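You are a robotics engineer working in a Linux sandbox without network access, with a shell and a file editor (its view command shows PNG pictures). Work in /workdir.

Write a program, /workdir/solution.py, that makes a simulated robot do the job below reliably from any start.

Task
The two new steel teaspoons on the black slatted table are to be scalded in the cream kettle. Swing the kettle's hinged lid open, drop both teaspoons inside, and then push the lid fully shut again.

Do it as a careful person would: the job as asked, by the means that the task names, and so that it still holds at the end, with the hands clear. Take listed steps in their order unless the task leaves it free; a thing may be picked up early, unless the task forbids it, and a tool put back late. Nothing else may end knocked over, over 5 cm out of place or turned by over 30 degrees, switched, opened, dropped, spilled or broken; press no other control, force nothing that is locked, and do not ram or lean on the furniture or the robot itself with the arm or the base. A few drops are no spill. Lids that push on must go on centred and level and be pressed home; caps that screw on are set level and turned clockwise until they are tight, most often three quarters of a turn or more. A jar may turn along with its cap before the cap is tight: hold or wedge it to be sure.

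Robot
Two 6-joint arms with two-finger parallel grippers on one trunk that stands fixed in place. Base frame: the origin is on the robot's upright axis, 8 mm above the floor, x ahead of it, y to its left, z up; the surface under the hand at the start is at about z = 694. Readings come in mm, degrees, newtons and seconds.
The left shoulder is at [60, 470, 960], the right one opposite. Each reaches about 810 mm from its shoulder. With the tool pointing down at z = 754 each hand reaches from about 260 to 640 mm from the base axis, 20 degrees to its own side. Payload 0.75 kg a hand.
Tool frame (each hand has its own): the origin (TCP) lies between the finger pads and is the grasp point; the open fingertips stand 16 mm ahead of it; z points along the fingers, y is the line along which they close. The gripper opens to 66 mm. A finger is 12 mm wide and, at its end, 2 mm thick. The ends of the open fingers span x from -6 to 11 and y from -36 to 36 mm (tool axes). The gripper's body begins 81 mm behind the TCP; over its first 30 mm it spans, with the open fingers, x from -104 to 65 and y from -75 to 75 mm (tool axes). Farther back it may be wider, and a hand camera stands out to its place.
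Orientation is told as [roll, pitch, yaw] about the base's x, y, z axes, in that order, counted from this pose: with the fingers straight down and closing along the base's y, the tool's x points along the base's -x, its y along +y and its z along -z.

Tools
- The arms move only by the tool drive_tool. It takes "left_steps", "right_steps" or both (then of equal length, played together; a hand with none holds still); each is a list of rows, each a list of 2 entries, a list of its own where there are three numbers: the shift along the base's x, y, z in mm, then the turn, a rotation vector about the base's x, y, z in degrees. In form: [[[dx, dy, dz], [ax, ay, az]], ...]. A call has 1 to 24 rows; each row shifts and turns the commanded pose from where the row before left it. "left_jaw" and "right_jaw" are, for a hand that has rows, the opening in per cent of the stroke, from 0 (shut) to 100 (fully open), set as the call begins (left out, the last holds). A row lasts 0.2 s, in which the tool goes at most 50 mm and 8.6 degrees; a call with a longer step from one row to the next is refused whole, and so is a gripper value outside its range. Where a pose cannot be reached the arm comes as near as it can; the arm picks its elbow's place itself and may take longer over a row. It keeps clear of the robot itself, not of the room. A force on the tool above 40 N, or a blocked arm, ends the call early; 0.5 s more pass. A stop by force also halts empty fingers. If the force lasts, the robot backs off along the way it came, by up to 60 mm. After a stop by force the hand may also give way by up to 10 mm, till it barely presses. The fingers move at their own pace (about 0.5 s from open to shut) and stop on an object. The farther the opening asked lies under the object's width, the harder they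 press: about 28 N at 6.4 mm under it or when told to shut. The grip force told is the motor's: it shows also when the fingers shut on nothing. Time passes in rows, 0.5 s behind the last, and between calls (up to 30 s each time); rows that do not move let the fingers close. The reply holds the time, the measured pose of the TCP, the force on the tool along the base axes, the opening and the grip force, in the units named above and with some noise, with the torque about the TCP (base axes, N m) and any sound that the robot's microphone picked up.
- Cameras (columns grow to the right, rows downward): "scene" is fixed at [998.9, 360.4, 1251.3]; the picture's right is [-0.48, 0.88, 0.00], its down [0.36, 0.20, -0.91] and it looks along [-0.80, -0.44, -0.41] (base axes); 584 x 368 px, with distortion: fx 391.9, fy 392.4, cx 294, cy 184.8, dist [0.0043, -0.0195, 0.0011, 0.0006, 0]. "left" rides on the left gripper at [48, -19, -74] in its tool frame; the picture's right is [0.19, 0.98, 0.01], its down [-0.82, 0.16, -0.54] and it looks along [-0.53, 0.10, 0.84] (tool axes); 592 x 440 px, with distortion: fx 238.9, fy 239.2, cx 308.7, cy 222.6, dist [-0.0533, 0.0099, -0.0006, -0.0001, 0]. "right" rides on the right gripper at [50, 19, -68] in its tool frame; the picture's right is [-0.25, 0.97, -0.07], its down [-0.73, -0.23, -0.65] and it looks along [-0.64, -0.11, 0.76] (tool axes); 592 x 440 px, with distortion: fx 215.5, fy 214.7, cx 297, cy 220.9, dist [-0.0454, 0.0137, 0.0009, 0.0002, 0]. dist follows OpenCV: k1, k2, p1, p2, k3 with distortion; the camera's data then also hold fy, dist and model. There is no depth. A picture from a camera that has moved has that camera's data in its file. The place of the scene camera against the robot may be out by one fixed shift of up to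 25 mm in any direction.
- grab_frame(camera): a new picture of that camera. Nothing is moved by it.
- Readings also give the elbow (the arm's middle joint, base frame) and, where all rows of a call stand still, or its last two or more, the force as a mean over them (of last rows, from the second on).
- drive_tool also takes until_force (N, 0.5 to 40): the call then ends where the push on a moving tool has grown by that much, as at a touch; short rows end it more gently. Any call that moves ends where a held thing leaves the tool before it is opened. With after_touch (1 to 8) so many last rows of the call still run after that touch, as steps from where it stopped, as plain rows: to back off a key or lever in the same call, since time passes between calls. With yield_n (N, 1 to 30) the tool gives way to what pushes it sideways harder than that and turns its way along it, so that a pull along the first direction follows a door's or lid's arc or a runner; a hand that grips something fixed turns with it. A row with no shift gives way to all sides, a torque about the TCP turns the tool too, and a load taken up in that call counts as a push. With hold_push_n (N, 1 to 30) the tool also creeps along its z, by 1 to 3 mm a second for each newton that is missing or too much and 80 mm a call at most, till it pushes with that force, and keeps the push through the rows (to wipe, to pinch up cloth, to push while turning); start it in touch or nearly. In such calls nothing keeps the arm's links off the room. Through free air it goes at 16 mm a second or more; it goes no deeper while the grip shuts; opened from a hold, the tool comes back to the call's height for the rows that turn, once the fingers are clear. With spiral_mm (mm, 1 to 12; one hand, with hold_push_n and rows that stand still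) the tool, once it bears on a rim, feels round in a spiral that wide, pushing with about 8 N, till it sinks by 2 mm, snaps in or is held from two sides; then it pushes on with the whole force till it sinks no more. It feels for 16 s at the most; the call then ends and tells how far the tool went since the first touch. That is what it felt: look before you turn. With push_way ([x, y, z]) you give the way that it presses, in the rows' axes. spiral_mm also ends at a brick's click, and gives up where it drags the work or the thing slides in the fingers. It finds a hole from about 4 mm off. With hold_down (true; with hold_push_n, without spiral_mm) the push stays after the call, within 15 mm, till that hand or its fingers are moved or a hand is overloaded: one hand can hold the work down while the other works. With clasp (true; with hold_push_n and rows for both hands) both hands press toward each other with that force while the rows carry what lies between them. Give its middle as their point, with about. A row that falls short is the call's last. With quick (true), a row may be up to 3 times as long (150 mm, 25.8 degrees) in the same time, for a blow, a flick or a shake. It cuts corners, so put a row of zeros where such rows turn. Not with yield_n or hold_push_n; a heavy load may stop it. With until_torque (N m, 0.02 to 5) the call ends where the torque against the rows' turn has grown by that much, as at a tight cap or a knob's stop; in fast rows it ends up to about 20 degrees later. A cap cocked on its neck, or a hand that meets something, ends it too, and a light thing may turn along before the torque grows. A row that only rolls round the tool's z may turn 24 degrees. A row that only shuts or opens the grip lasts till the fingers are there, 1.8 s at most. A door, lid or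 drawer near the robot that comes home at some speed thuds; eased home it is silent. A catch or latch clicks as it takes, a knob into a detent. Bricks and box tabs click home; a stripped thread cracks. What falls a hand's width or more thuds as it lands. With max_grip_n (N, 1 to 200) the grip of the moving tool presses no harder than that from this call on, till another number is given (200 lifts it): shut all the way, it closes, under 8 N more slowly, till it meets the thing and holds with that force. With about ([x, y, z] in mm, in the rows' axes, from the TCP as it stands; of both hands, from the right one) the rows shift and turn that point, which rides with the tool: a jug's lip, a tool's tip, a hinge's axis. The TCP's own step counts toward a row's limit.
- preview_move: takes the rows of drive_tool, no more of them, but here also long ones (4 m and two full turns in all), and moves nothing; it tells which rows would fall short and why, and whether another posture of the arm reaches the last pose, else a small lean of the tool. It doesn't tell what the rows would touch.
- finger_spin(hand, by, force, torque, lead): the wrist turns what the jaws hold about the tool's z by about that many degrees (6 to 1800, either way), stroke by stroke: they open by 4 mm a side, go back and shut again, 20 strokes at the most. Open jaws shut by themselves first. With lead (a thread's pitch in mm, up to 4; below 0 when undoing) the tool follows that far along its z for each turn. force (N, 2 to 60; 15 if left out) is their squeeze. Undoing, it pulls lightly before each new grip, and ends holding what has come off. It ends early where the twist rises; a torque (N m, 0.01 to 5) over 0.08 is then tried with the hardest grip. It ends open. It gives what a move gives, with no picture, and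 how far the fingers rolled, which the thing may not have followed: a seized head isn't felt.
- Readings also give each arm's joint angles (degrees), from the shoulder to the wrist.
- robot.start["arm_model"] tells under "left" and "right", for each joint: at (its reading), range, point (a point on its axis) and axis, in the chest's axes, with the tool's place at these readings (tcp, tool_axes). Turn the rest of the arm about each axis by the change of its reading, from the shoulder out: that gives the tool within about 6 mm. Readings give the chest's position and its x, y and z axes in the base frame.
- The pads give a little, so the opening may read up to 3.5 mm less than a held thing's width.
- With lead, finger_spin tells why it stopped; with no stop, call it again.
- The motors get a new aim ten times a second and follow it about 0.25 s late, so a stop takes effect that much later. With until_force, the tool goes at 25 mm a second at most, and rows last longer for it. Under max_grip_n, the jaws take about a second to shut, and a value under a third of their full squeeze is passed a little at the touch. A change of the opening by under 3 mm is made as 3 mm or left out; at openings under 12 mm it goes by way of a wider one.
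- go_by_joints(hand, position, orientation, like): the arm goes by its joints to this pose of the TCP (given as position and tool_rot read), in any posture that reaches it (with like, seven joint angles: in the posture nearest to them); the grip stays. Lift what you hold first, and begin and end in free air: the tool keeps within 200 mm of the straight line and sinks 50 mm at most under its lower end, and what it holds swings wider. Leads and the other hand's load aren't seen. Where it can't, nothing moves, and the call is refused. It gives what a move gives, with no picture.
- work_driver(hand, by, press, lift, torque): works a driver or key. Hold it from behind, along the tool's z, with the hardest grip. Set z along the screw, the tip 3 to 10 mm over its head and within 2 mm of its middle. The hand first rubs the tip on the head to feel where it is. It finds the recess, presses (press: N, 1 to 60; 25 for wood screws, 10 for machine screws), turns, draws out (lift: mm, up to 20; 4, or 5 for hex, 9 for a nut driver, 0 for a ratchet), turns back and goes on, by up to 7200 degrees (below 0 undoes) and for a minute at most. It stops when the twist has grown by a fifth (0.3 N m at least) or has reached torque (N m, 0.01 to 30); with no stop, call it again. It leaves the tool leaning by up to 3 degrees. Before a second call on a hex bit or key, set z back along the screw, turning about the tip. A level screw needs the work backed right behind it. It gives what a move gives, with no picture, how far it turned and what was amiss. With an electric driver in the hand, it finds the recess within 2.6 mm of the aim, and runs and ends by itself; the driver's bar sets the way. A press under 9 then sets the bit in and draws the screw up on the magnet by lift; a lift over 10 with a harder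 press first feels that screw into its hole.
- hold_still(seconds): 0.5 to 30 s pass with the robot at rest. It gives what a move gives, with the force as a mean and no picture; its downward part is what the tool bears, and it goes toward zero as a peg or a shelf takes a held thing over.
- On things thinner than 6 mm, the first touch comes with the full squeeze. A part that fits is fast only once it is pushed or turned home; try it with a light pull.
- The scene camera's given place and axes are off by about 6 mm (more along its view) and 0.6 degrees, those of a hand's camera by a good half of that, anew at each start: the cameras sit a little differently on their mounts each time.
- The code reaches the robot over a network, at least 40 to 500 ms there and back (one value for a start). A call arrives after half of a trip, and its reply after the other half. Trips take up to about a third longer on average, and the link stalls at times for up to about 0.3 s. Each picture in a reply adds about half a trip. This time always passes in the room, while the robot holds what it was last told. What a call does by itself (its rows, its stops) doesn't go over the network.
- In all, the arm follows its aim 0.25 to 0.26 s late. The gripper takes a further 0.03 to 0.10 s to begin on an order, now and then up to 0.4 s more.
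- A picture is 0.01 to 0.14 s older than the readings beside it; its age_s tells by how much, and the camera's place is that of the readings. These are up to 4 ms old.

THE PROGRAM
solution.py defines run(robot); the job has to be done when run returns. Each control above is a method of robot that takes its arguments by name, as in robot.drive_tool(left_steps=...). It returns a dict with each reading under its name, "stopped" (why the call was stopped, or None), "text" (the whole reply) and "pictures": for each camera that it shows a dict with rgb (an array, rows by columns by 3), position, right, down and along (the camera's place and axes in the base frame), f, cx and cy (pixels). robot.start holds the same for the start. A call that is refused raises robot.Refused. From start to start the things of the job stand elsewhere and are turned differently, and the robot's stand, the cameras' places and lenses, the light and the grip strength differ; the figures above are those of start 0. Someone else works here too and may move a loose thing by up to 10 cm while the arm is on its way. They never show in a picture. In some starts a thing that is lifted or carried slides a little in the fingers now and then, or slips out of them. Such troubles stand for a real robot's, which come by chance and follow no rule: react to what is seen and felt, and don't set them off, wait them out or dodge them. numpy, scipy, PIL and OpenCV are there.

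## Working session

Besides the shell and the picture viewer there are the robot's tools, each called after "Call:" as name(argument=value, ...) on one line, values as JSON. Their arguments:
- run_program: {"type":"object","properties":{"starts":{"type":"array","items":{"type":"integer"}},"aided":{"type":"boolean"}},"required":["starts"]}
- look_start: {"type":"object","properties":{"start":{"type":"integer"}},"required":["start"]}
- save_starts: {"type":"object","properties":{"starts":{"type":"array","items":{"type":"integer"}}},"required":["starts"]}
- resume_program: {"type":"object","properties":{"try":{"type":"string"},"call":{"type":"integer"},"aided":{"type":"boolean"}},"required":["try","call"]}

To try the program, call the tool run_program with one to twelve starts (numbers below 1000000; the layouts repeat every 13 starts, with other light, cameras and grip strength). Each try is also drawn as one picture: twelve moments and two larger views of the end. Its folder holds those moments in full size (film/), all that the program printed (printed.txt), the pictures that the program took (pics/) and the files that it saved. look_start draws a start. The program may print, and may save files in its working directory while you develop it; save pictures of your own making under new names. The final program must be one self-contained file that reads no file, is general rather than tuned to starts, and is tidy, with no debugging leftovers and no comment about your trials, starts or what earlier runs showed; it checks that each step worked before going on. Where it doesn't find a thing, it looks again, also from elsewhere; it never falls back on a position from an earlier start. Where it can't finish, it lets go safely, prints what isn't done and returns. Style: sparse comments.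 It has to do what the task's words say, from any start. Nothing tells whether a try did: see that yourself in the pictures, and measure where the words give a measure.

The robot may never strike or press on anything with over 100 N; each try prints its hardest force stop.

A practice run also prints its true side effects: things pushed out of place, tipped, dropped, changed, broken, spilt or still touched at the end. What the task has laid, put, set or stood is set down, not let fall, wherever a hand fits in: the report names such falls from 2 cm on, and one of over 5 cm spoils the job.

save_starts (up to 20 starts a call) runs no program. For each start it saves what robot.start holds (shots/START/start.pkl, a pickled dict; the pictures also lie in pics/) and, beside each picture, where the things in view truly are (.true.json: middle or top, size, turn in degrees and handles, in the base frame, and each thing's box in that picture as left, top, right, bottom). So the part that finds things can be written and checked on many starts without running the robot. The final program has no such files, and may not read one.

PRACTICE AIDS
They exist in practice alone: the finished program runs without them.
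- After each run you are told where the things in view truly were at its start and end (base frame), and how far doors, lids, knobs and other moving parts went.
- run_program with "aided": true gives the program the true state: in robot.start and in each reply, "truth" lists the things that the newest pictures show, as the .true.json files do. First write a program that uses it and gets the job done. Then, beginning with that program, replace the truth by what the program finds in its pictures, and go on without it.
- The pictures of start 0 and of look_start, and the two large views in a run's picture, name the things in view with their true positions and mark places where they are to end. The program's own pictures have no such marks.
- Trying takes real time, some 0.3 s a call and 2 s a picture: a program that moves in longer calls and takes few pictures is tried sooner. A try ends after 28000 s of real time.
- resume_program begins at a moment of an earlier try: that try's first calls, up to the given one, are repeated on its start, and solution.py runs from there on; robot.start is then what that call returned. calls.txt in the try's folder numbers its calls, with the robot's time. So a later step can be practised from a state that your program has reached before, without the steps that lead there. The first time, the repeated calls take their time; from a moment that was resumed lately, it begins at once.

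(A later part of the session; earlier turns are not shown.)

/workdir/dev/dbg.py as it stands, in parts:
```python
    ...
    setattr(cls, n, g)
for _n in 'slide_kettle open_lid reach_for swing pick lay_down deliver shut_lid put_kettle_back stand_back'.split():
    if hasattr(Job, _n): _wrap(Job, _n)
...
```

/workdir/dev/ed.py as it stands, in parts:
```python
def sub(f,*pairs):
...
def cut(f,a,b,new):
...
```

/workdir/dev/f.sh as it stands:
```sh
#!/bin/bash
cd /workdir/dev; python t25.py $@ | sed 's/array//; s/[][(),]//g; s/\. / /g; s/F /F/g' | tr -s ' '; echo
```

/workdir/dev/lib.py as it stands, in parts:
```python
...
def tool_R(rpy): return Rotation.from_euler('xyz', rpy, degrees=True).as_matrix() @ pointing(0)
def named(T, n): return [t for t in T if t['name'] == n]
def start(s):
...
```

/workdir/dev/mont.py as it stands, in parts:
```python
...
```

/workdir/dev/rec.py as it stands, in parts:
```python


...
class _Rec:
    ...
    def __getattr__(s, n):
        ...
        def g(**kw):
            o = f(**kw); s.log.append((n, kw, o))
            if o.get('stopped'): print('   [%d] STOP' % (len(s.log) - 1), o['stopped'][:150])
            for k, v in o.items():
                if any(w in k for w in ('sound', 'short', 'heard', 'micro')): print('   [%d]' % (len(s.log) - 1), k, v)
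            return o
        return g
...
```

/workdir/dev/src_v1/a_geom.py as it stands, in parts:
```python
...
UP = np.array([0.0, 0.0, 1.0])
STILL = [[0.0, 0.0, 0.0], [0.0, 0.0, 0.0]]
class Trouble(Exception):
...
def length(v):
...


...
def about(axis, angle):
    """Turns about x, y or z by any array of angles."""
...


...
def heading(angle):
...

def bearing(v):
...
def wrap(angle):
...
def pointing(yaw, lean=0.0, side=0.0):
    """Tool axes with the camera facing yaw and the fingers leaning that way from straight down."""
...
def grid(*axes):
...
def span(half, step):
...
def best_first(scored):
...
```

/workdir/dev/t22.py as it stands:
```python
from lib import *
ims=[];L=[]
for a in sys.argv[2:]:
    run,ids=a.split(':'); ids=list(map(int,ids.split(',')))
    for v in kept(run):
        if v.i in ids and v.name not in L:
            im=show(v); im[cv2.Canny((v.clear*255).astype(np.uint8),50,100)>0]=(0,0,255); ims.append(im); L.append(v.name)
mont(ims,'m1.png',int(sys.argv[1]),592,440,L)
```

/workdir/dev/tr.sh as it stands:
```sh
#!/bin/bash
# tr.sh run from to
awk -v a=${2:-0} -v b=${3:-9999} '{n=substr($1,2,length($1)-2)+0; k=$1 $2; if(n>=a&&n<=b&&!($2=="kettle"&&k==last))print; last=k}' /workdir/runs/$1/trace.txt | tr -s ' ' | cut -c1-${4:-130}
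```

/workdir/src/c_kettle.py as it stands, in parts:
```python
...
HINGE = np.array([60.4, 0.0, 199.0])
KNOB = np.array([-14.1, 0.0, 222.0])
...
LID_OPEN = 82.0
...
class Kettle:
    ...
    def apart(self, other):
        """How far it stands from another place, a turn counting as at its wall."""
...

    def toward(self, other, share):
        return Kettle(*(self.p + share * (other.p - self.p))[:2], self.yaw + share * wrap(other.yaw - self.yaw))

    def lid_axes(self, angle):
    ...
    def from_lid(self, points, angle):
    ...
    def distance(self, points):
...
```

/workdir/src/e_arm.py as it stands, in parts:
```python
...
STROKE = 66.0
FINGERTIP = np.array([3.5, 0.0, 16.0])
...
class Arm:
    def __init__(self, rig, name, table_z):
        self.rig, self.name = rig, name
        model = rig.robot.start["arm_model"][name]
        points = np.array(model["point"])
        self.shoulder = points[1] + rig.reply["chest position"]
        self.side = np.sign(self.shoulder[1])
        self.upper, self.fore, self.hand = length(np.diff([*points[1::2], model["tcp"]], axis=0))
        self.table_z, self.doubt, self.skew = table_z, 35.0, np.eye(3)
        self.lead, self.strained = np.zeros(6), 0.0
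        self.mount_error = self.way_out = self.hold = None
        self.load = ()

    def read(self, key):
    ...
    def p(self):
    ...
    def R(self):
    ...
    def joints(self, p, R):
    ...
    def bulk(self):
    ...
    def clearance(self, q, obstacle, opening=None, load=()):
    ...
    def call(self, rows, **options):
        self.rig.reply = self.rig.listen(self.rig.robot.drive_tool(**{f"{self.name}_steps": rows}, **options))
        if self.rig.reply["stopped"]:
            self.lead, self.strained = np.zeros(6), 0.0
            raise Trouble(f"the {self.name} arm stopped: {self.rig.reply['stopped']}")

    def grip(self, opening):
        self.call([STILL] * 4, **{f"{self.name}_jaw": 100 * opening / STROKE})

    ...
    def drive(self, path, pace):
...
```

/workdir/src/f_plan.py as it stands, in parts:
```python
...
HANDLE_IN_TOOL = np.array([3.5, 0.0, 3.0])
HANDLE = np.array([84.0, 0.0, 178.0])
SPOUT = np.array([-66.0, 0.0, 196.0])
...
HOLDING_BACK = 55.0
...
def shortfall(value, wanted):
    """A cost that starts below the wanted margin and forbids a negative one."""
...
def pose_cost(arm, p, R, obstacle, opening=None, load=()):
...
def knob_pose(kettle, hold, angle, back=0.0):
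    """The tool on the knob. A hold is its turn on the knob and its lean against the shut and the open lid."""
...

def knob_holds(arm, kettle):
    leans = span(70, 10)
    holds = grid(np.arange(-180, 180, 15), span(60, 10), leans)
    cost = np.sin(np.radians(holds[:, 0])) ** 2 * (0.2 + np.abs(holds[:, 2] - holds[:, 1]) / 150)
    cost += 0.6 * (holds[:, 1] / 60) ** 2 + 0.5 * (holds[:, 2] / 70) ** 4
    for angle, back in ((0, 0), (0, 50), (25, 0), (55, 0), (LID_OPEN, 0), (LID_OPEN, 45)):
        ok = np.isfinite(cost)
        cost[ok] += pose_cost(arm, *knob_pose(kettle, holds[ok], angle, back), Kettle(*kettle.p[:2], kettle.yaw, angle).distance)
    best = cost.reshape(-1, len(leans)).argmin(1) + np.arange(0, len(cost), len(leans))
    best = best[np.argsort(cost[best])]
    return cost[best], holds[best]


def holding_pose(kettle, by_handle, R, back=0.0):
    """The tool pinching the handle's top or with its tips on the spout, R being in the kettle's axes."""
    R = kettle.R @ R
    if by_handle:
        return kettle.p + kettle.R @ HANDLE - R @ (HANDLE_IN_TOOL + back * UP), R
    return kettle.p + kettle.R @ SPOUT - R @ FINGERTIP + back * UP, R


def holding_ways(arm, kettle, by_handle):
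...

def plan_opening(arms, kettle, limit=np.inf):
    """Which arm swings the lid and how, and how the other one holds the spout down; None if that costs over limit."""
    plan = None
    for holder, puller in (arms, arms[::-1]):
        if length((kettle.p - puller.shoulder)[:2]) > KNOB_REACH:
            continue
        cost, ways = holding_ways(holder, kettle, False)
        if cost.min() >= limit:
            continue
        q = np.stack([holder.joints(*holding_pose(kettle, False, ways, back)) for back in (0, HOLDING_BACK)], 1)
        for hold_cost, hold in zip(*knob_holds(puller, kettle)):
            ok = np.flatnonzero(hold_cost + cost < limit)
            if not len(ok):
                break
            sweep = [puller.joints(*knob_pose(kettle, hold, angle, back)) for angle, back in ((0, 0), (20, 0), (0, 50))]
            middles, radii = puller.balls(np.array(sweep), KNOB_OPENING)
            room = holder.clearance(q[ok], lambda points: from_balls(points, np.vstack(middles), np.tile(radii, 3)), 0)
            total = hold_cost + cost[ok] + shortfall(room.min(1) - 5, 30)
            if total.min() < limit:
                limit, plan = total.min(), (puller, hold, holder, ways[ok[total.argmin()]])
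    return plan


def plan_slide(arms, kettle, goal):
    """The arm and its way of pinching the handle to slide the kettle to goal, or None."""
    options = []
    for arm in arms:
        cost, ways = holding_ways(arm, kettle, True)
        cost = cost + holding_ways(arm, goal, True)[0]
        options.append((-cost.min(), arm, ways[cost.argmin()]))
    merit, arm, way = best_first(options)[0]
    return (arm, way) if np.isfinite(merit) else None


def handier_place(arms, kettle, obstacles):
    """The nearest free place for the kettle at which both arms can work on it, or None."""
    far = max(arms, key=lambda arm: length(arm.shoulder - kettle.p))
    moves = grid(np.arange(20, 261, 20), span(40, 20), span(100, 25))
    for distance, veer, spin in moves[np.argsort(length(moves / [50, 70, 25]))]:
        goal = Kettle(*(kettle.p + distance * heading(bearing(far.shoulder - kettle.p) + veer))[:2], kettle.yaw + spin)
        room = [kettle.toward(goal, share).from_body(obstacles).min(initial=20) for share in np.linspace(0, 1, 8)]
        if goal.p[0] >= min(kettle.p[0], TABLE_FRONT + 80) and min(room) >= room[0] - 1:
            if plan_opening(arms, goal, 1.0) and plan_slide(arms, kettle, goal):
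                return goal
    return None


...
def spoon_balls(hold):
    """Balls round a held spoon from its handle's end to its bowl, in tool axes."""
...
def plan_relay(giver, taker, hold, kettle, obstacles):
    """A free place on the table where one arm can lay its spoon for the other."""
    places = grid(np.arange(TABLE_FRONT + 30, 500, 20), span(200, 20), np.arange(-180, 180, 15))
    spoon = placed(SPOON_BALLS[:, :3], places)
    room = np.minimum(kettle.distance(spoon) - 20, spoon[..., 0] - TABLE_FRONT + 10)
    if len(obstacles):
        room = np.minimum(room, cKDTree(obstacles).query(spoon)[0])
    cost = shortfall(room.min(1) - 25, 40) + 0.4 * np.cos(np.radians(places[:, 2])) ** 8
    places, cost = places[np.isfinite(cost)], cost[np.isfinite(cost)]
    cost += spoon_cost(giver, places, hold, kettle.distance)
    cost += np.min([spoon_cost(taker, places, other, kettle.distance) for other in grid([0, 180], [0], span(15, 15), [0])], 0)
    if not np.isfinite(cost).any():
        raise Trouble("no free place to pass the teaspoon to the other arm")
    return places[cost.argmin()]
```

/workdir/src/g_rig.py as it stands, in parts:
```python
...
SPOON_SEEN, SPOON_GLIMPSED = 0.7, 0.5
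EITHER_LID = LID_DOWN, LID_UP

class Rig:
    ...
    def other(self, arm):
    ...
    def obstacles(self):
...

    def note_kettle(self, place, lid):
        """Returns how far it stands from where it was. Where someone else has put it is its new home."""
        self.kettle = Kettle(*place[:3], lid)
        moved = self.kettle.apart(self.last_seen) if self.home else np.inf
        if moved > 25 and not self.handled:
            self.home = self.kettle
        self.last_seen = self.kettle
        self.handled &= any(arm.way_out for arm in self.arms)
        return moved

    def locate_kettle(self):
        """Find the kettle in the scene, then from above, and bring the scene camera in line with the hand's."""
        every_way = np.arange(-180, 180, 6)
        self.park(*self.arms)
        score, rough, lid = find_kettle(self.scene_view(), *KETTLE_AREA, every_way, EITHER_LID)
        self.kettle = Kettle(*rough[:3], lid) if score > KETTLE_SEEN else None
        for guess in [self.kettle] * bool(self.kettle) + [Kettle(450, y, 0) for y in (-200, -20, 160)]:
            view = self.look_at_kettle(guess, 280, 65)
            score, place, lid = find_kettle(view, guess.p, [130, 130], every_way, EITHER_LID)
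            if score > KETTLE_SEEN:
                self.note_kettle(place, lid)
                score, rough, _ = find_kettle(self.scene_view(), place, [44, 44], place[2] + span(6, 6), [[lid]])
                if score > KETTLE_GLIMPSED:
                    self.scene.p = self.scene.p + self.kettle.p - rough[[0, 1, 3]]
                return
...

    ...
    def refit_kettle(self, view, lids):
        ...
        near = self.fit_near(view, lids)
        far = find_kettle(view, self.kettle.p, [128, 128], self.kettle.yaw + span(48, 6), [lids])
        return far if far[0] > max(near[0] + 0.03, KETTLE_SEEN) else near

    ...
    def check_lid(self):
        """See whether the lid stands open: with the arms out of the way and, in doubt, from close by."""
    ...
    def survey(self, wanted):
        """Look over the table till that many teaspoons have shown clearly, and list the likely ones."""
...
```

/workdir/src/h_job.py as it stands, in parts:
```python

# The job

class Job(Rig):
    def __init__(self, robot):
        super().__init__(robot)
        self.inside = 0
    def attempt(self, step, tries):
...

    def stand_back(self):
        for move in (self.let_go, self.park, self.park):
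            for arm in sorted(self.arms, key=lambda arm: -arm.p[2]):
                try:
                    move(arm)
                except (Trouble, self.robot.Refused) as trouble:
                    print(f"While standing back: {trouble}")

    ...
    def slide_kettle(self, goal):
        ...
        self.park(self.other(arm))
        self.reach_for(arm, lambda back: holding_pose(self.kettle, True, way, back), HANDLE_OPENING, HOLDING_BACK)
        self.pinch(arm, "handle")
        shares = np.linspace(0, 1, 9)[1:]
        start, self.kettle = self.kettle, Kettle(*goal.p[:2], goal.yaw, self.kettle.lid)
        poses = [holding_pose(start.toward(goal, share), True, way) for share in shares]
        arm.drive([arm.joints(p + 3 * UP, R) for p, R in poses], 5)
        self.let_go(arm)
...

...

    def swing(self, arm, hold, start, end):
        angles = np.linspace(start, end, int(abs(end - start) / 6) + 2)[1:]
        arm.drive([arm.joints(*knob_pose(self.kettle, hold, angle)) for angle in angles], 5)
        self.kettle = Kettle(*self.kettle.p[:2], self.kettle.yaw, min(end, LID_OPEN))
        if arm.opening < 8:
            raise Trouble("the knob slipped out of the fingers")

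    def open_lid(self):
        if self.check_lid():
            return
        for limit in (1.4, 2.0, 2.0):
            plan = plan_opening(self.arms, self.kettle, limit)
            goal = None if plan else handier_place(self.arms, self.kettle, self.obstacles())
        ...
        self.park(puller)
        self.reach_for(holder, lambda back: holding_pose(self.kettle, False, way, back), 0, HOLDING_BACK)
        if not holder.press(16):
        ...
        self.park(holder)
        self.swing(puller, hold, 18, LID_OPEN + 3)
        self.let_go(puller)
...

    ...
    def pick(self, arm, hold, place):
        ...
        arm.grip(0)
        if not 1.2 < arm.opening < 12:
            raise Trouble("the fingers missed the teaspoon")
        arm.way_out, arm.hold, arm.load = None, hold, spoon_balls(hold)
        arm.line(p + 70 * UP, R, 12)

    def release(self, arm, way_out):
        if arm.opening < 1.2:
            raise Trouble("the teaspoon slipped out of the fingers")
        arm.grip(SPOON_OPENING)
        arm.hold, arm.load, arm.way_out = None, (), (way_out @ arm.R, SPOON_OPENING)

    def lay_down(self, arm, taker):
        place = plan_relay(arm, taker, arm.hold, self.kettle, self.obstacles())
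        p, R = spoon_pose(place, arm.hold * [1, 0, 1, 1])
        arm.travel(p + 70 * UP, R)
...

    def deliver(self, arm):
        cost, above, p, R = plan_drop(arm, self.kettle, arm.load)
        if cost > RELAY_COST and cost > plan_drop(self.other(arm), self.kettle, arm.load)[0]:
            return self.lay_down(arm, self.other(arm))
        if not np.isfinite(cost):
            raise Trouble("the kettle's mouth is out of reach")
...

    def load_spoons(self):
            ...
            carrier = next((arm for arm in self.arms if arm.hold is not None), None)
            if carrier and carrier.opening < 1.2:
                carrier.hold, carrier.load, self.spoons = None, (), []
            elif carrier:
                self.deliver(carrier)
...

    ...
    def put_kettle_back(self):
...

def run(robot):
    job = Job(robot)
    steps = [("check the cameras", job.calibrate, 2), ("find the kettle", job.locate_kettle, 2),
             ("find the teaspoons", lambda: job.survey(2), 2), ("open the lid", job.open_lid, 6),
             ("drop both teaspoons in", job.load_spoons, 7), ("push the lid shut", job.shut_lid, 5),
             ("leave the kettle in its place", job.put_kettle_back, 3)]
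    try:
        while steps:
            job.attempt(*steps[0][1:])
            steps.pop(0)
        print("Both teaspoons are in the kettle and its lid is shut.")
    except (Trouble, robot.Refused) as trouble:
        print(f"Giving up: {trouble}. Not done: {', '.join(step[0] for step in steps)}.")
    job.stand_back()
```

```bash
cd /workdir/dev && cat > e.py <<'EOF'
from ed import *
cut('f_plan.py','def knob_holds','def holding_pose','''def knob_holds(arm, kettle):
    """Costs and holds for swinging the lid, best first. A stretched arm has too little feel for it."""
    leans = span(70, 10)
    holds = grid(np.arange(-180, 180, 15), span(60, 10), leans)
    cost = np.sin(np.radians(holds[:, 0])) ** 2 * (0.2 + np.abs(holds[:, 2] - holds[:, 1]) / 150)
    cost += 0.6 * (holds[:, 1] / 60) ** 2 + 0.8 * (holds[:, 2] / 70) ** 4
    q = np.array([arm.joints(*knob_pose(kettle, holds, angle)) for angle in np.linspace(0, LID_OPEN + 3, 7)])
    cost += shortfall(60 - np.abs(np.diff(q, axis=0)).max((0, 2)), 30) + 2 * shortfall(q[0, :, 2] - 48, 24)
    for angle, back in ((0, 0), (0, 50), (25, 0), (55, 0), (LID_OPEN, 0), (LID_OPEN, 45)):
        ok = np.isfinite(cost)
        cost[ok] += pose_cost(arm, *knob_pose(kettle, holds[ok], angle, back), kettle.with_lid(angle).distance)
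    best = cost.reshape(-1, len(leans)).argmin(1) + np.arange(0, len(cost), len(leans))
    best = best[np.argsort(cost[best])]
    return cost[best], holds[best]


''')
cut('f_plan.py','def holding_pose','def plan_opening','''def spout_pose(kettle, R, back=0.0):
    """The tool with its tips on the spout, R being in the kettle's axes."""
    return kettle.p + kettle.R @ SPOUT - kettle.R @ R @ FINGERTIP + back * UP, kettle.R @ R


def handle_pose(kettle, R, back=0.0):
    return kettle.p + kettle.R @ HANDLE - kettle.R @ R @ (HANDLE_IN_TOOL + back * UP), kettle.R @ R


def slant_cost(R):
    """Fingers down and camera up is best."""
    return 0.3 * (1 + R[:, 2, 2]) + 0.1 * (1 - R[:, 2, 0]) ** 2


def spout_ways(arm, kettle):
    yaw, lean, spin = grid(span(90, 10), np.arange(20, 61, 10), [0, 90, 180, 270]).T
    ways = pointing(yaw, lean) @ about("z", spin)
    cost = sum(pose_cost(arm, *spout_pose(kettle, ways, back), kettle.distance) for back in (0, HOLDING_BACK))
    off_lid = arm.clearance(arm.joints(*spout_pose(kettle, ways, -6)), lambda points: kettle.from_lid(points, 8), 0)
    return cost + slant_cost(ways) + shortfall(off_lid - 6, 10), ways


''')
sub('f_plan.py',('holding_ways(holder, kettle, False)','spout_ways(holder, kettle)'),('holding_pose(kettle, False, ways, back)','spout_pose(kettle, ways, back)'),
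('np.arange(20, 261, 20), span(40, 20), span(100, 25)','np.arange(10, 261, 25), span(40, 20), span(120, 20)'),('[50, 70, 25]','[50, 70, 40]'))
cut('f_plan.py','    options = []\n    for arm in arms','def handier_place','''    roll, flip, lean = grid(span(50, 10), [0, 180], span(50, 10)).T
    ways, options = about("x", roll) @ pointing(flip, lean), []
    poses = [handle_pose(kettle.toward(goal, share), ways) for share in np.linspace(0, 1, 11)]
    poses += [handle_pose(end, ways, HOLDING_BACK) for end in (kettle, goal)]
    for arm in arms:
        cost = slant_cost(ways) + pose_cost(arm, *poses[0], kettle.distance)
        cost += np.max([pose_cost(arm, *pose, lambda points: points[..., 2]) for pose in poses], 0)
        options.append((-cost.min(), arm, ways[cost.argmin()]))
    merit, arm, way = best_first(options)[0]
    return (arm, way) if np.isfinite(merit) else None


''')
sub('c_kettle.py',('''    def toward(self''','''    def with_lid(self, angle):
        return Kettle(*self.p[:2], self.yaw, angle)

    def toward(self'''),('wrap(other.yaw - self.yaw))\n','wrap(other.yaw - self.yaw), self.lid)\n'))
sub('g_rig.py',('self.kettle.yaw + span(48, 6), [lids])','EVERY_WAY, [lids])'),('        every_way = np.arange(-180, 180, 6)\n',''),('every_way','EVERY_WAY'),
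('EITHER_LID = ','EVERY_WAY = np.arange(-180, 180, 6)\nEITHER_LID = '))
cut('g_rig.py','    def note_kettle','    def locate_kettle','''    def note_kettle(self, place, lid):
        """Returns how far it stands from where it was last seen. If someone else moved it, its home moves along."""
        now = Kettle(*place[:3], lid)
        before, self.home = self.last_seen or now, self.home or now
        if now.apart(before) > 25 and not self.handled:
            self.home = Kettle(*(self.home.p + now.p - before.p)[:2], self.home.yaw + now.yaw - before.yaw)
        self.kettle = self.last_seen = now
        self.handled &= any(arm.way_out for arm in self.arms)
        return now.apart(before)

''')
sub('e_arm.py',('''    def grip(self, opening):
        self.call([STILL] * 4, **{f"{self.name}_jaw": 100 * opening / STROKE})''','''    def grip(self, opening, force=200):
        self.call([STILL] * 4, max_grip_n=force, **{f"{self.name}_jaw": 100 * opening / STROKE})'''))
sub('h_job.py',('holding_pose(self.kettle, True, way, back)','handle_pose(self.kettle, way, back)'),
('holding_pose(self.kettle, False, way, back)','spout_pose(self.kettle, way, back)'),
('''        shares = np.linspace(0, 1, 9)[1:]
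        start, self.kettle = self.kettle, Kettle(*goal.p[:2], goal.yaw, self.kettle.lid)
        poses = [holding_pose(start.toward(goal, share), True, way) for share in shares]
''','''        poses = [handle_pose(self.kettle.toward(goal, share), way) for share in np.linspace(0.1, 1, 10)]
        self.kettle = self.kettle.toward(goal, 1)
'''))
cut('h_job.py','    def swing','    def open_lid','''    def swing(self, arm, hold, start, end):
        """A light pinch lets the knob turn in the fingers, and a slightly low arc keeps the kettle on the table."""
        arm.grip(0, 6)
        angles = np.linspace(start, end, int(abs(end - start) / 6) + 2)[1:]
        for stretch in np.array_split(angles, len(angles) // 5 + 1):
            poses = [knob_pose(self.kettle, hold, angle) for angle in stretch]
            arm.drive([arm.joints(p - 2 * angle / LID_OPEN * UP, R) for (p, R), angle in zip(poses, stretch)], 5)
            self.kettle = self.kettle.with_lid(stretch[-1])
            if arm.opening < 8:
                raise Trouble("the knob slipped out of the fingers")

''')
sub('h_job.py',('18, LID_OPEN + 3)','18, LID_OPEN + 2)'))
EOF
python e.py; sed -i 's/open_lid reach_for swing/open_lid reach_knob swing/' dbg.py; python t30.py | tr -s ' ' | tr -d "(),'"
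```

```text
0 0 3 l [165. 60. -40.] [ 3.2 -1.2 -9.4] shift [-19.7 29. ] 0.0 1 l [-165. 50. -40.] [ 4.3 -2.5 -8.7] 0
1 0 3 l [ 75. -50. -50.] [ 4.9 4.1 -7.7] shift [-3.5 34.8] 20.0 1 l [ 45. -50. -30.] [ 4.3 2.5 -8.7] 1
2 0 None shift [-42.9 73.4] -100.0 1 r [ 30. -10. 60.] [ 8.1 -3.  -5. ] 2
3 0 0.4 r [ 0. -40. 10.] [ 3.8 3.2 -8.7] 
4 0 None shift [-82.3 137.2] 0.0 1 l [ 15. -50. 20.] [ 3.2 -1.2 -9.4] 3
5 0 0.6 r [-15. -40. -10.] [ 5.  0.  -8.7] 
6 0 1.3 r [ 45. -10. 60.] [ 7.5 -4.3 -5. ] 
7 0 0.6 l [-15. -40. 0.] [ 4.9 -4.1 -7.7] 
8 0 0.6 r [ 0. -40. 10.] [ 5.6 6.6 -5. ] 
9 0 0.4 r [ 30. -10. 40.] [ 7.2 -2.6 -6.4] 
10 0 None shift [-55.3 95.1] 0.0 0.8 l [ 15. -50. 0.] [ 3.2 -1.2 -9.4] 4
11 0 None shift [-26.9 53.6] 40.0 0.6 r [165. 20. -40.] [ 4.3 7.5 -5. ] 1
12 0 0.4 r [ 0. -10. 0.] [ 8.7 0.  -5. ] 
0 60 None shift [-37.  47.3] -20.0 1 l [ 15. -50. 20.] [ 3.2 -1.2 -9.4] 1
1 60 5 l [ 75. -60. -60.] [ 5.9 4.9 -6.4] shift [-29.9 52. ] 20.0 1 l [-120. 50. 30.] [ 4.7 1.7 -8.7] 3
2 60 None shift [-108.6 80.2] -100.0 1 r [ 30. -10. 60.] [ 8.1 -3.  -5. ] 2
3 60 0.6 r [-15. -50. 0.] [ 4.9 4.1 -7.7] 
4 60 None shift [-109.6 78.8] -120.0 1 r [30. 0. 60.] [ 8.5 -1.5 -5. ] 5
5 60 0.8 r [-30. -50. -10.] [ 6.  2.2 -7.7] 
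6 60 3 r [-75. -40. -70.] [ 6.6 -5.6 -5. ] shift [-5.4 8.4] -40.0 0.6 r [-45. -20. -30.] [ 8.1 -3.  -5. ] 1
7 60 0.8 l [-15. -50. 0.] [ 2.2 -6.  -7.7] 
8 60 None shift [-6.9 7.2] 20.0 1 r [-30. -50. -10.] [ 6.6 5.6 -5. ] 0
9 60 0.8 r [ 30. -10. 60.] [ 7.2 -2.6 -6.4] 
10 60 None shift [-75.2 112.1] 0.0 0.8 l [ 30. -50. 0.] [ 3.2 1.2 -9.4] 5
11 60 None shift [-30.3 51.8] 60.0 0.6 r [ 0. -10. 10.] [ 6.6 5.6 -5. ] 1
12 60 0.4 r [ 0. -10. 0.] [ 8.5 1.5 -5. ] 
```

```bash
cd /workdir/dev && cat > e.py <<'EOF'
from ed import *
sub('f_plan.py',('''    if not np.isfinite(cost).any():
        raise Trouble("no free place to pass the teaspoon to the other arm")
    return places[cost.argmin()]''','''    return places[cost.argmin()] if np.isfinite(cost).any() else None'''),('lay its spoon for the other."""','lay its spoon for the other, or None."""'))
sub('e_arm.py',('self.way_out = self.hold = None','self.way_out = self.hold = self.picked_at = None'))
sub('h_job.py',('arm.way_out, arm.hold, arm.load = None, hold, spoon_balls(hold)','arm.way_out, arm.hold, arm.load, arm.picked_at = None, hold, spoon_balls(hold), place'),
('''    def lay_down(self, arm, taker):
        place = plan_relay(arm, taker, arm.hold, self.kettle, self.obstacles())
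''','''    def lay_down(self, arm, place):
'''),
('''            return self.lay_down(arm, self.other(arm))
''','''            place = plan_relay(arm, self.other(arm), arm.hold, self.kettle, self.obstacles())
            if place is not None:
                return self.lay_down(arm, place)
'''),
('''    def stand_back(self):
''','''    def stand_back(self):
        for arm in self.arms:
            if arm.hold is not None and arm.opening < EMPTY:
                # A spoon that slipped over the mouth may be inside; the last search of the table settles it.
                self.inside += length((arm.p - self.kettle.p)[:2]) < 100
                arm.hold, arm.load, self.spoons = None, (), []
'''),
('''            if carrier and carrier.opening < 1.2:
                carrier.hold, carrier.load, self.spoons = None, (), []
            elif carrier:''','''            if carrier:'''),
('''    def release(self, arm, way_out):
        if arm.opening < 1.2:
            raise Trouble("the teaspoon slipped out of the fingers")
''','''    def check_grip(self, arm):
        if arm.opening < EMPTY:
            raise Trouble("the teaspoon slipped out of the fingers")

    def release(self, arm, way_out):
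        self.check_grip(arm)
'''),
('''    def deliver(self, arm):
''','''    def deliver(self, arm):
        self.check_grip(arm)
'''),
('1.2 < arm.opening','EMPTY < arm.opening'),('# The job\n','# The job\n\nEMPTY = 1.2\n\n'),
('''

def run(robot):''','''
    def tidy_up(self):
        for arm in self.arms:
            if arm.hold is not None:
                self.lay_down(arm, arm.picked_at)
        if self.home:
            self.check_lid()
            self.put_kettle_back()


def run(robot):'''))
cut('h_job.py','def run(robot)',None,'''def run(robot):
    job = Job(robot)
    work = [("check the cameras", job.calibrate, 2), ("find the kettle", job.locate_kettle, 2),
            ("find the teaspoons", lambda: job.survey(2), 2), ("open the lid", job.open_lid, 7),
            ("drop both teaspoons in", job.load_spoons, 8), ("push the lid shut", job.shut_lid, 5)]
    for steps in (work, [("leave things in their places", job.tidy_up, 4)]):
        try:
            while steps:
                job.attempt(*steps[0][1:])
                print(f"Done: {steps.pop(0)[0]}.")
        except (Trouble, robot.Refused) as trouble:
            print(f"Giving up: {trouble}. Not done: {', '.join(step[0] for step in steps)}.")
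        job.stand_back()
''')
sub('e_arm.py',('''{self.rig.reply['stopped']}")''','''{self.rig.reply['stopped'].split(';')[0]}")'''),('raise Trouble(f"the {self.name} arm stopped: {self.rig.reply[\'stopped\'].split(\';\')[0]}")','raise Trouble(self.rig.reply["stopped"].split(";")[0])'))
EOF
python e.py; python - <<'EOF'
s=open('/workdir/dev/rec.py').read()
s=s.replace("""            if o.get('stopped'): print('   [%d] STOP' % (len(s.log) - 1), o['stopped'][:150])
            for k, v in o.items():
                if any(w in k for w in ('sound', 'short', 'heard', 'micro')): print('   [%d]' % (len(s.log) - 1), k, v)
""","")
s+='''
_print = print
def print(*a, **k):
    if k: _print(*a, **k)
    elif not str(a[0]).startswith('Done'): _print('[%d]' % (len(_R.log) - 1), str(a[0]).replace('Trying again: ', '')[:95])
'''
open('/workdir/dev/rec.py','w').write(s)
EOF
cd ..; dev/mk.sh dev/dbg.py
```

```text
(no output)
```

Call:
run_program(starts=[0,2,10,11], aided=true)

```text
start 0: the program ran to its end; ended at 860 s after 333 calls; force stops 0; side effects: none; picture: runs/016_start0/film.png
truly, at the start (base frame, mm): kettle lid middle [456.0, -113.0, 893.0], turned to -0.0 degrees (shut 0.0, open 82.0); teaspoon middle [457.0, 121.0, 701.0], turned 3.0 degrees; kettle middle [441.0, -90.0, 792.0], turned 123.0 degrees; teaspoon middle [329.0, 269.0, 701.0], turned 35.0 degrees; kettle switch middle [509.0, -17.0, 716.0], turned to -0.0 degrees (shut 0.0, open 14.0)
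truly, at the end (base frame, mm): kettle lid middle [421.0, -79.0, 950.0], turned to 81.8 degrees (shut 0.0, open 82.0); teaspoon middle [305.0, 74.0, 701.0], turned -93.0 degrees; kettle middle [433.0, -97.0, 792.0], turned 123.0 degrees; paper cup middle [473.0, -597.0, 750.0], turned -87.0 degrees
truly, parts that move: kettle lid turns from 0 (shut) to 82 (open) degrees: -0 at the start, -0 to 82 on the way, 81.8 at the end; kettle switch turns from 0 (shut) to 14 (open) degrees: -0 at the start, -0 to -0 on the way, 0 at the end
[113] stopped in row 9 (left hand): the held thing left the tool
[224] a teaspoon is not found
[237] a teaspoon is not found
[250] a teaspoon is not found
[263] a teaspoon is not found
[276] a teaspoon is not found
[289] a teaspoon is not found
[304] Giving up: a teaspoon is not found. Not done: drop both teaspoons in, push the lid shut.

start 2: the program ran to its end; ended at 266 s after 146 calls; force stops 0; side effects: kettle was pushed out of place; picture: runs/016_start2/film.png
truly, at the start (base frame, mm): kettle lid middle [501.0, -285.0, 902.0], turned to -0.0 degrees (shut 0.0, open 82.0); teaspoon middle [417.0, -25.0, 710.0], turned 49.0 degrees; kettle middle [509.0, -258.0, 801.0], turned 75.0 degrees; teaspoon middle [413.0, 162.0, 710.0], turned -50.0 degrees
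truly, at the end (base frame, mm): kettle lid middle [486.0, -198.0, 959.0], turned to 81.8 degrees (shut 0.0, open 82.0); teaspoon middle [417.0, -25.0, 710.0], turned 49.0 degrees; kettle middle [466.0, -191.0, 801.0], turned -20.0 degrees; teaspoon middle [413.0, 162.0, 710.0], turned -50.0 degrees; kettle switch middle [455.0, -290.0, 725.0], turned to 0.0 degrees (shut 0.0, open 14.0); oil dish middle [756.0, -385.0, 726.0], turned -142.0 degrees; sauce ladle middle [650.0, 10.0, 709.0], turned 178.0 degrees; flat brush sleeve middle [725.0, -63.0, 711.0]; sauce ladle sleeve middle [653.0, 10.0, 710.0]; burnt milk pan middle [558.0, -599.0, 752.0], turned -73.0 degrees
truly, parts that move: kettle lid turns from 0 (shut) to 82 (open) degrees: -0 at the start, -0 to 82 on the way, 81.8 at the end; kettle switch turns from 0 (shut) to 14 (open) degrees: -0 at the start, -0 to -0 on the way, 0 at the end
[96] stopped in row 10 (right hand): the held thing left the tool
[146] no free way for the right arm
[146] While standing back: no free way for the right arm
[146] While standing back: no free way for the right arm
[146] no free way for the right arm
[146] While standing back: no free way for the right arm
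[146] While standing back: no free way for the right arm
[146] no free way for the right arm
[146] While standing back: no free way for the right arm
[146] While standing back: no free way for the right arm
[146] no free way for the right arm
[146] While standing back: no free way for the right arm
[146] While standing back: no free way for the right arm
[146] no free way for the right arm
[146] While standing back: no free way for the right arm
[146] While standing back: no free way for the right arm
[146] Giving up: no free way for the right arm. Not done: open the lid, drop both teaspoons in, push 
[146] While standing back: no free way for the right arm
[146] While standing back: no free way for the right arm
[146] no free way for the right arm
[146] While standing back: no free way for the right arm
[146] While standing back: no free way for the right arm
[146] no free way for the right arm
[146] While standing back: no free way for the right arm
[146] While standing back: no free way for the right arm
[146] no free way for the right arm
[146] While standing back: no free way for the right arm
[146] While standing back: no free way for the right arm
[146] Giving up: no free way for the right arm. Not done: leave things in their places.
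[146] While standing back: no free way for the right arm
[146] While standing back: no free way for the right arm

start 10: the program ran to its end; ended at 213 s after 114 calls; force stops 0; side effects: kettle was pushed out of place; picture: runs/016_start10/film.png
truly, at the start (base frame, mm): kettle lid middle [450.0, -201.0, 891.0], turned to -0.0 degrees (shut 0.0, open 82.0); teaspoon middle [370.0, 98.0, 699.0], turned 104.0 degrees; kettle middle [454.0, -174.0, 790.0], turned 82.0 degrees; teaspoon middle [421.0, 276.0, 699.0], turned -101.0 degrees; kettle switch middle [553.0, -163.0, 714.0], turned to -0.0 degrees (shut 0.0, open 14.0)
truly, at the end (base frame, mm): kettle lid middle [390.0, -59.0, 948.0], turned to 81.8 degrees (shut 0.0, open 82.0); teaspoon middle [388.0, -111.0, 714.0], turned -12.0 degrees; kettle middle [388.0, -81.0, 790.0], turned 84.0 degrees; teaspoon middle [421.0, 276.0, 699.0], turned -101.0 degrees; kettle switch middle [487.0, -66.0, 714.0], turned to 0.0 degrees (shut 0.0, open 14.0); paper cup middle [471.0, -645.0, 748.0], turned -94.0 degrees
truly, parts that move: kettle lid turns from 0 (shut) to 82 (open) degrees: -0 at the start, -0 to 82 on the way, 81.8 at the end; kettle switch turns from 0 (shut) to 14 (open) degrees: -0 at the start, -0 to -0 on the way, 0 at the end
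[114] no free way for the left arm
[114] While standing back: no free way for the left arm
[114] While standing back: no free way for the left arm
[114] no free way for the left arm
[114] While standing back: no free way for the left arm
[114] While standing back: no free way for the left arm
[114] no free way for the left arm
[114] While standing back: no free way for the left arm
[114] While standing back: no free way for the left arm
[114] no free way for the left arm
[114] While standing back: no free way for the left arm
[114] While standing back: no free way for the left arm
[114] no free way for the left arm
[114] While standing back: no free way for the left arm
[114] While standing back: no free way for the left arm
[114] no free way for the left arm
[114] While standing back: no free way for the left arm
[114] While standing back: no free way for the left arm
[114] no free way for the left arm
[114] While standing back: no free way for the left arm
[114] While standing back: no free way for the left arm
[114] Giving up: no free way for the left arm. Not done: drop both teaspoons in, push the lid shut.
[114] While standing back: no free way for the left arm
[114] While standing back: no free way for the left arm
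[114] no free way for the left arm
[114] While standing back: no free way for the left arm
[114] While standing back: no free way for the left arm
[114] no free way for the left arm
[114] While standing back: no free way for the left arm
[114] While standing back: no free way for the left arm
[114] no free way for the left arm
[114] While standing back: no free way for the left arm
[114] While standing back: no free way for the left arm
[114] Giving up: no free way for the left arm. Not done: leave things in their places.
[114] While standing back: no free way for the left arm
[114] While standing back: no free way for the left arm

start 11: the program ran to its end; ended at 384 s after 192 calls; force stops 0; side effects: none; picture: runs/016_start11/film.png
truly, at the start (base frame, mm): kettle lid middle [418.0, -245.0, 908.0], turned to -0.0 degrees (shut 0.0, open 82.0); teaspoon middle [388.0, 4.0, 716.0], turned 156.0 degrees; kettle middle [390.0, -247.0, 807.0], turned -176.0 degrees; teaspoon middle [508.0, 23.0, 716.0], turned -98.0 degrees; kettle switch middle [360.0, -152.0, 731.0], turned to -0.0 degrees (shut 0.0, open 14.0)
truly, at the end (base frame, mm): kettle lid middle [415.0, -243.0, 908.0], turned to -0.0 degrees (shut 0.0, open 82.0); teaspoon middle [432.0, -246.0, 730.0], turned -114.0 degrees; kettle middle [387.0, -245.0, 807.0], turned -174.0 degrees; paper cup middle [465.0, -685.0, 765.0], turned -73.0 degrees
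truly, parts that move: kettle lid turns from 0 (shut) to 82 (open) degrees: -0 at the start, -0 to 82 on the way, -0 at the end; kettle switch turns from 0 (shut) to 14 (open) degrees: -0 at the start, -0 to -0 on the way, 0 at the end
```

```bash
cd /workdir/dev && python - <<'EOF'
s=open('/workdir/dev/rec.py').read()
s=s.replace("_print = print\n","_print = print; _said = []\n").replace("    elif not str(a[0]).startswith('Done'): _print(","    elif not str(a[0]).startswith('Done') and _said.count(a[0]) < 2: _said.append(a[0]); _print(")
open('/workdir/dev/rec.py','w').write(s)
EOF
cat > replay.py <<'EOF'
from lib import *
class End(BaseException): pass
class Fake:
    class Refused(Exception): pass
    def __init__(s,run,upto):
        s.log=pickle.load(open(f'/workdir/runs/{run}/log.pkl','rb')); s.start=s.log[0][2]; s.i=0; s.upto=upto
    def __getattr__(s,n):
        def g(**kw):
            if s.i>=s.upto or s.i+1>=len(s.log) or s.log[s.i+1][0]!=n: raise End
            s.i+=1; return s.log[s.i][2]
        return g
def state(run,i):
    """A rig at call i, with the true kettle."""
    log=pickle.load(open(f'/workdir/runs/{run}/log.pkl','rb'))
    class O: start=log[0][2]
    j=Job(O); j.reply=next(o for n,kw,o in log[i::-1] if 'left_position' in o)
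    l=next(named(o['truth'],'kettle lid') for n,kw,o in log[i::-1] if named(o.get('truth') or [],'kettle lid'))[0]
    yaw=bearing(np.array(l['axis']))-90; c=np.array(l['pivot'])-HINGE[0]*heading(yaw); j.kettle=Kettle(*c[:2],yaw,l['now'])
    for a in j.arms: a.table_z=c[2]-199
    return j
EOF
cat > t36.py <<'EOF'
from replay import *
np.set_printoptions(precision=0)
for run,i,h in (('016_start2',146,1),('016_start10',114,0)):
    j=state(run,i); a=j.arms[h]; m,r=a.bulk()
    print(a.p,a.q,a.R[:,2]*10,a.opening,'\n',j.kettle.distance(m)-r)
EOF
python t36.py; ./tr.sh 016_start2 60 146 84 | grep -E "> (slide|swing|pick|deliver|reach|lay|put)|unlatch|survey"; ./f.sh 016_start2 94 97;  ./tr.sh 016_start10 60 114 84 | grep -E "> (slide|swing|pick|deliver|reach|lay|put)|unlatch|survey"; python t34.py '016_*';  python t26.py 016 | tr -d ,
```

```text
[ 528. -260.  261.] [  3.  54.  68.  91. 110. 133.] [-3.  9.  2.] 44.6 
 [164. 157. 167. 190.  75. 101.  96. 137. 177.  96.  94. 104.  39.  41.  45.  46.  55.  37.  43.  48.  56.  72.]
[ 355. -136.  278.] [-78.  49.  55.  76.  56. -93.] [ 9. -3. -3.] 27.6 
 [152. 186. 229. 277.  26.  99.  56.  89. 128.  79.  89.  55.  56.  46.  34.  19.  16.  67.  69.  70.  72.  72.]
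[62] > reach_knob right [30. 0. 60.]
[85] unlatch F [ 5.4 0.1 -5.7]
[85] > swing right [30. 0. 60.] 5 18
[92] > swing right [30. 0. 60.] 18 84.00
[116] > reach_knob right [-75. -40. -50.]
[133] unlatch F [-6.3 -5.4 -7.2]
[133] > swing right [-75. -40. -50.] 5 18
[140] > swing right [-75. -40. -50.] 18 84.00
94 R 334 539.6 1161.3 F14 0 9 w0 459.5 -201.9 982.4 F-19 -7 -7 w23 39.5 495 -213 902 0 
95 R 334 539.6 1161.3 F13 1 8 w0 484.7 -215.9 991.2 F-10 -1 4 w23 49.7 505 -219 902 3 
96 R 334.1 539.4 1161.3 F4 1 4 w0 512.7 -237.1 982.7 F1 0 1 w0 2.9 498 -203 902 0 stopped in row 10 r
97 R 334.1 539.3 1161.3 F4 0 6 w0 512.7 -237.1 982.7 F1 0 0 w45 2.9 498 -203 902 0 

[78] unlatch F [ 0.3 -2.6 -9.2]
[78] > swing left [-150. 50. 10.] 5 18
[84] > swing left [-150. 50. 10.] 18 84.00
[97] > pick left [ 0. 0. -15. 0.] [369.8 95.2 104.5]
[103] > deliver left
016_start0 34R:32mm,1deg,tilt1,lid-0>-0 327L:38mm,-1deg,tilt0,lid82>82
016_start10 29R:81mm,2deg,tilt0,lid-0>-0 30R:23mm,-1deg,tilt0,lid-0>-0 78L:8mm,-2deg,tilt2,lid0>10 88L:11mm,1deg,tilt0,lid69>82
016_start11 34R:50mm,35deg,tilt0,lid-0>-0 77R:8mm,0deg,tilt3,lid0>12 79R:9mm,0deg,tilt1,lid13>19 86R:9mm,-1deg,tilt2,lid69>82 87R:9mm,1deg,tilt0,lid82>82 187R:49mm,-35deg,tilt0,lid-0>-0
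016_start2 38R:110mm,-100deg,tilt0,lid-0>-0 95R:12mm,-3deg,tilt3,lid40>50 96R:15mm,5deg,tilt0,lid50>3
016_start0 73 l holder x -74 H 22 F [2 0 -1 -3 -10 -6] lid [0.1 0.1 4.6] tilt [0 0 2]
016_start10 73 l holder x -76 H 19 F [0 -1 -6 -5 -10 -9] lid [0.1 0.3 10.3] tilt [0 0 2]
016_start11 66 r holder x -82 H 23 F [-13 -12 -19 -18 -17 -18 -12] lid [0.3 0.4 12.0] tilt [0 0 3]
016_start2 76 r holder x -85 H 20 F [-10 -10 -10 -10 -16 -17 -8] lid [0.1 0.2 3.7] tilt [0 0 0]
```

```bash
cd /workdir/dev && cat > t37.py <<'EOF'
# the true knob in (read) tool axes while it is pinched
from lib import *
np.set_printoptions(precision=0)
for run in sys.argv[1:]:
    log=pickle.load(open(f'/workdir/runs/{run}/log.pkl','rb')); last=None; print(run)
    for i,(n,kw,o) in enumerate(log):
        T=o.get('truth') or []; l=named(T,'kettle lid'); k=named(T,'kettle')
        if 'left_position' not in o or not l or not k: continue
        l=l[0]; yaw=bearing(np.array(l['axis']))-90; h='left' if 'left_steps' in kw else 'right'
        kn=np.array(l['handle']) if 'handle' in l else l['pivot']+about('z',yaw)@about('y',l['now'])@(KNOB-HINGE)
        v=(kn-o[h+'_position'])@tool_R(o[h+'_tool_rot']); w=o[h+'_gripper_width']
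        if length(v)<30 and 10<w<30:
            if last is None: c0=np.array(l['pivot'])
            if last is None or abs(l['now']-last)>2: print(' ',i,h[0],v,'lid %.0f w %.1f f %.0f'%(l['now'],w,o[h+'_finger_force']),'tilt',k[0]['tilt'],'hinge',(l['pivot']-c0)@about('z',yaw),'Fz %.0f'%o[h+'_wrist_force'][2]); last=l['now']
        elif length(v)<30: last=None
print(l)
EOF
python t37.py 016_start2 016_start11 | sed 's/\. / /g; s/\.]/]/g' | tr -s ' '
```

```text
016_start2
 76 r [ 1 3 12] lid 0 w 22.7 f 33 tilt 0 hinge [0 0 0] Fz -0
 84 r [ 0 3 12] lid 4 w 22.7 f 33 tilt 0 hinge [1 3 0] Fz -8
 87 r [ 1 2 14] lid 15 w 23.4 f 6 tilt 0 hinge [1 4 1] Fz -8
 94 r [ 1 1 17] lid 40 w 23.4 f 7 tilt 0 hinge [-4 4 0] Fz -7
 95 r [ 3 -0 21] lid 50 w 23.4 f 6 tilt 3 hinge [8 3 0] Fz 4
 127 r [ 3 -5 9] lid 3 w 22.3 f 33 tilt 0 hinge [0 0 0] Fz 1
 133 r [ 3 -5 8] lid 8 w 22.0 f 33 tilt 0 hinge [0 4 0] Fz -7
 135 r [-1 -4 10] lid 22 w 22.0 f 7 tilt 0 hinge [1 1 0] Fz -1
 142 r [-4 -0 12] lid 42 w 22.3 f 8 tilt 0 hinge [-4 1 0] Fz 3
 143 r [-5 5 14] lid 65 w 22.3 f 8 tilt 0 hinge [-4 1 0] Fz 9
 144 r [-5 11 15] lid 82 w 22.7 f 7 tilt 1 hinge [-1 2 0] Fz 16
016_start11
 66 r [ 4 -1 6] lid -0 w 22.8 f 21 tilt 0 hinge [0 0 0] Fz -0
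 77 r [ 5 -1 2] lid 12 w 22.8 f 21 tilt 3 hinge [-9 2 6] Fz -12
 79 r [6 0 5] lid 19 w 23.4 f 7 tilt 1 hinge [-1 -0 1] Fz -6
 83 r [ 6 -1 6] lid 24 w 23.4 f 6 tilt 0 hinge [-6 2 0] Fz -2
 84 r [ 7 -0 5] lid 45 w 23.4 f 6 tilt 0 hinge [-7 2 0] Fz -0
 85 r [ 7 -1 5] lid 69 w 23.4 f 6 tilt 0 hinge [-7 2 0] Fz 3
 86 r [ 4 -1 8] lid 82 w 23.4 f 7 tilt 2 hinge [ 2 -1 0] Fz 1
 158 r [ 7 -0 5] lid 81 w 22.8 f 21 tilt 0 hinge [0 0 0] Fz 0
 160 r [7 1 5] lid 52 w 23.4 f 7 tilt 0 hinge [0 0 0] Fz 1
 161 r [7 1 7] lid 25 w 23.4 f 7 tilt 1 hinge [ 6 -1 0] Fz 0
 162 r [6 1 7] lid 3 w 23.4 f 8 tilt 1 hinge [ 4 -1 0] Fz 0
[{'name': 'kettle lid', 'centre': [415.0, -243.0, 908.0], 'handles': [[431.0, -240.0, 931.0]], 'moves': 'turns', 'axis': [0.11, -0.99, 0.0], 'pivot': [357.0, -248.0, 908.0], 'now': -0.0, 'shut_open': [0.0, 82.0]}]
```

```bash
cd /workdir/dev && ./tr.sh 016_start0 95 238 130 | grep -E "> (slide|swing|pick|deliver|reach|lay|put)|survey|spoons" | sed -E 's/(spoons [a-z]+ \(\([^)]*\)( \([^)]*\))?).*/\1/'; python t22.py 3 016_start0:$(grep spoons ../runs/016_start0/trace.txt | sed -E 's/\[([0-9]+)\].*/\1/' | awk '$1>205&&$1<=224' | tail -6 | paste -sd,)
```

```text
[106] spoons left ((1.02 [456.2 122.6 2. ]) (0.41 [330.9 127.3 -2.2])
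[106] > pick left [180. 0. -5. 0.] [456.2 122.6 2. ]
[120] spoons scene ((0.98 [438.5 123.8 1.8]) (0.68 [325.6 261.6 39.5])
[124] spoons left ((1.03 [331.8 273.3 36.2]) (0.67 [445.6 133.1 -0.2])
[124] survey ([331.8 273.3 36.2] [445.6 133.1 -0.2])
[127] spoons left ((0.97 [329.8 271. 34.8]) (0.50 [ 418.8 128.8 -178. ])
[127] > pick left [ 0. 0. -5. 0.] [329.8 271. 34.8]
[133] > deliver left
[133] > lay_down left [310. 80. -90.]
[151] spoons right ((0.88 [308.7 84. -89. ]) (0.86 [448.2 129. 3.2])
[151] > pick right [ 0. 10. -15. 10.] [308.7 84. -89. ]
[162] > deliver right
[181] spoons left ((0.92 [440.5 129. 3. ]) (0.37 [508.2 37.9 177.5])
[181] > pick left [180. 0. 0. 0.] [440.5 129. 3. ]
[192] > deliver left
[192] > lay_down left [310. 80. -90.]
[210] spoons right ((0.61 [305.7 81.8 -95. ]) (0.46 [413.2 134.5 -1. ])
[217] spoons scene ((0.93 [305.6 70.7 -97.8]) (0.41 [ 414.4 304.3 -163.5])
[220] spoons left ((0.71 [305.4 80.2 -96.5]) (0.51 [583.1 -9.3 13. ])
[220] survey ([305.4 80.2 -96.5])
[224] spoons right ((0.64 [305.8 81.4 -94.5]) (0.45 [415.4 134.7 -0.5])
[231] spoons scene ((0.94 [305.4 70. -97.8]) (0.39 [ 420.2 250.1 -162. ])
[233] spoons left ((0.71 [306.2 76.2 -95. ]) (0.56 [580.6 -9.1 14. ])
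[233] survey ([306.2 76.2 -95. ])
[237] spoons right ((0.63 [305.3 84.9 -94.8]) (0.43 [415.6 134.5 -1.5])
```

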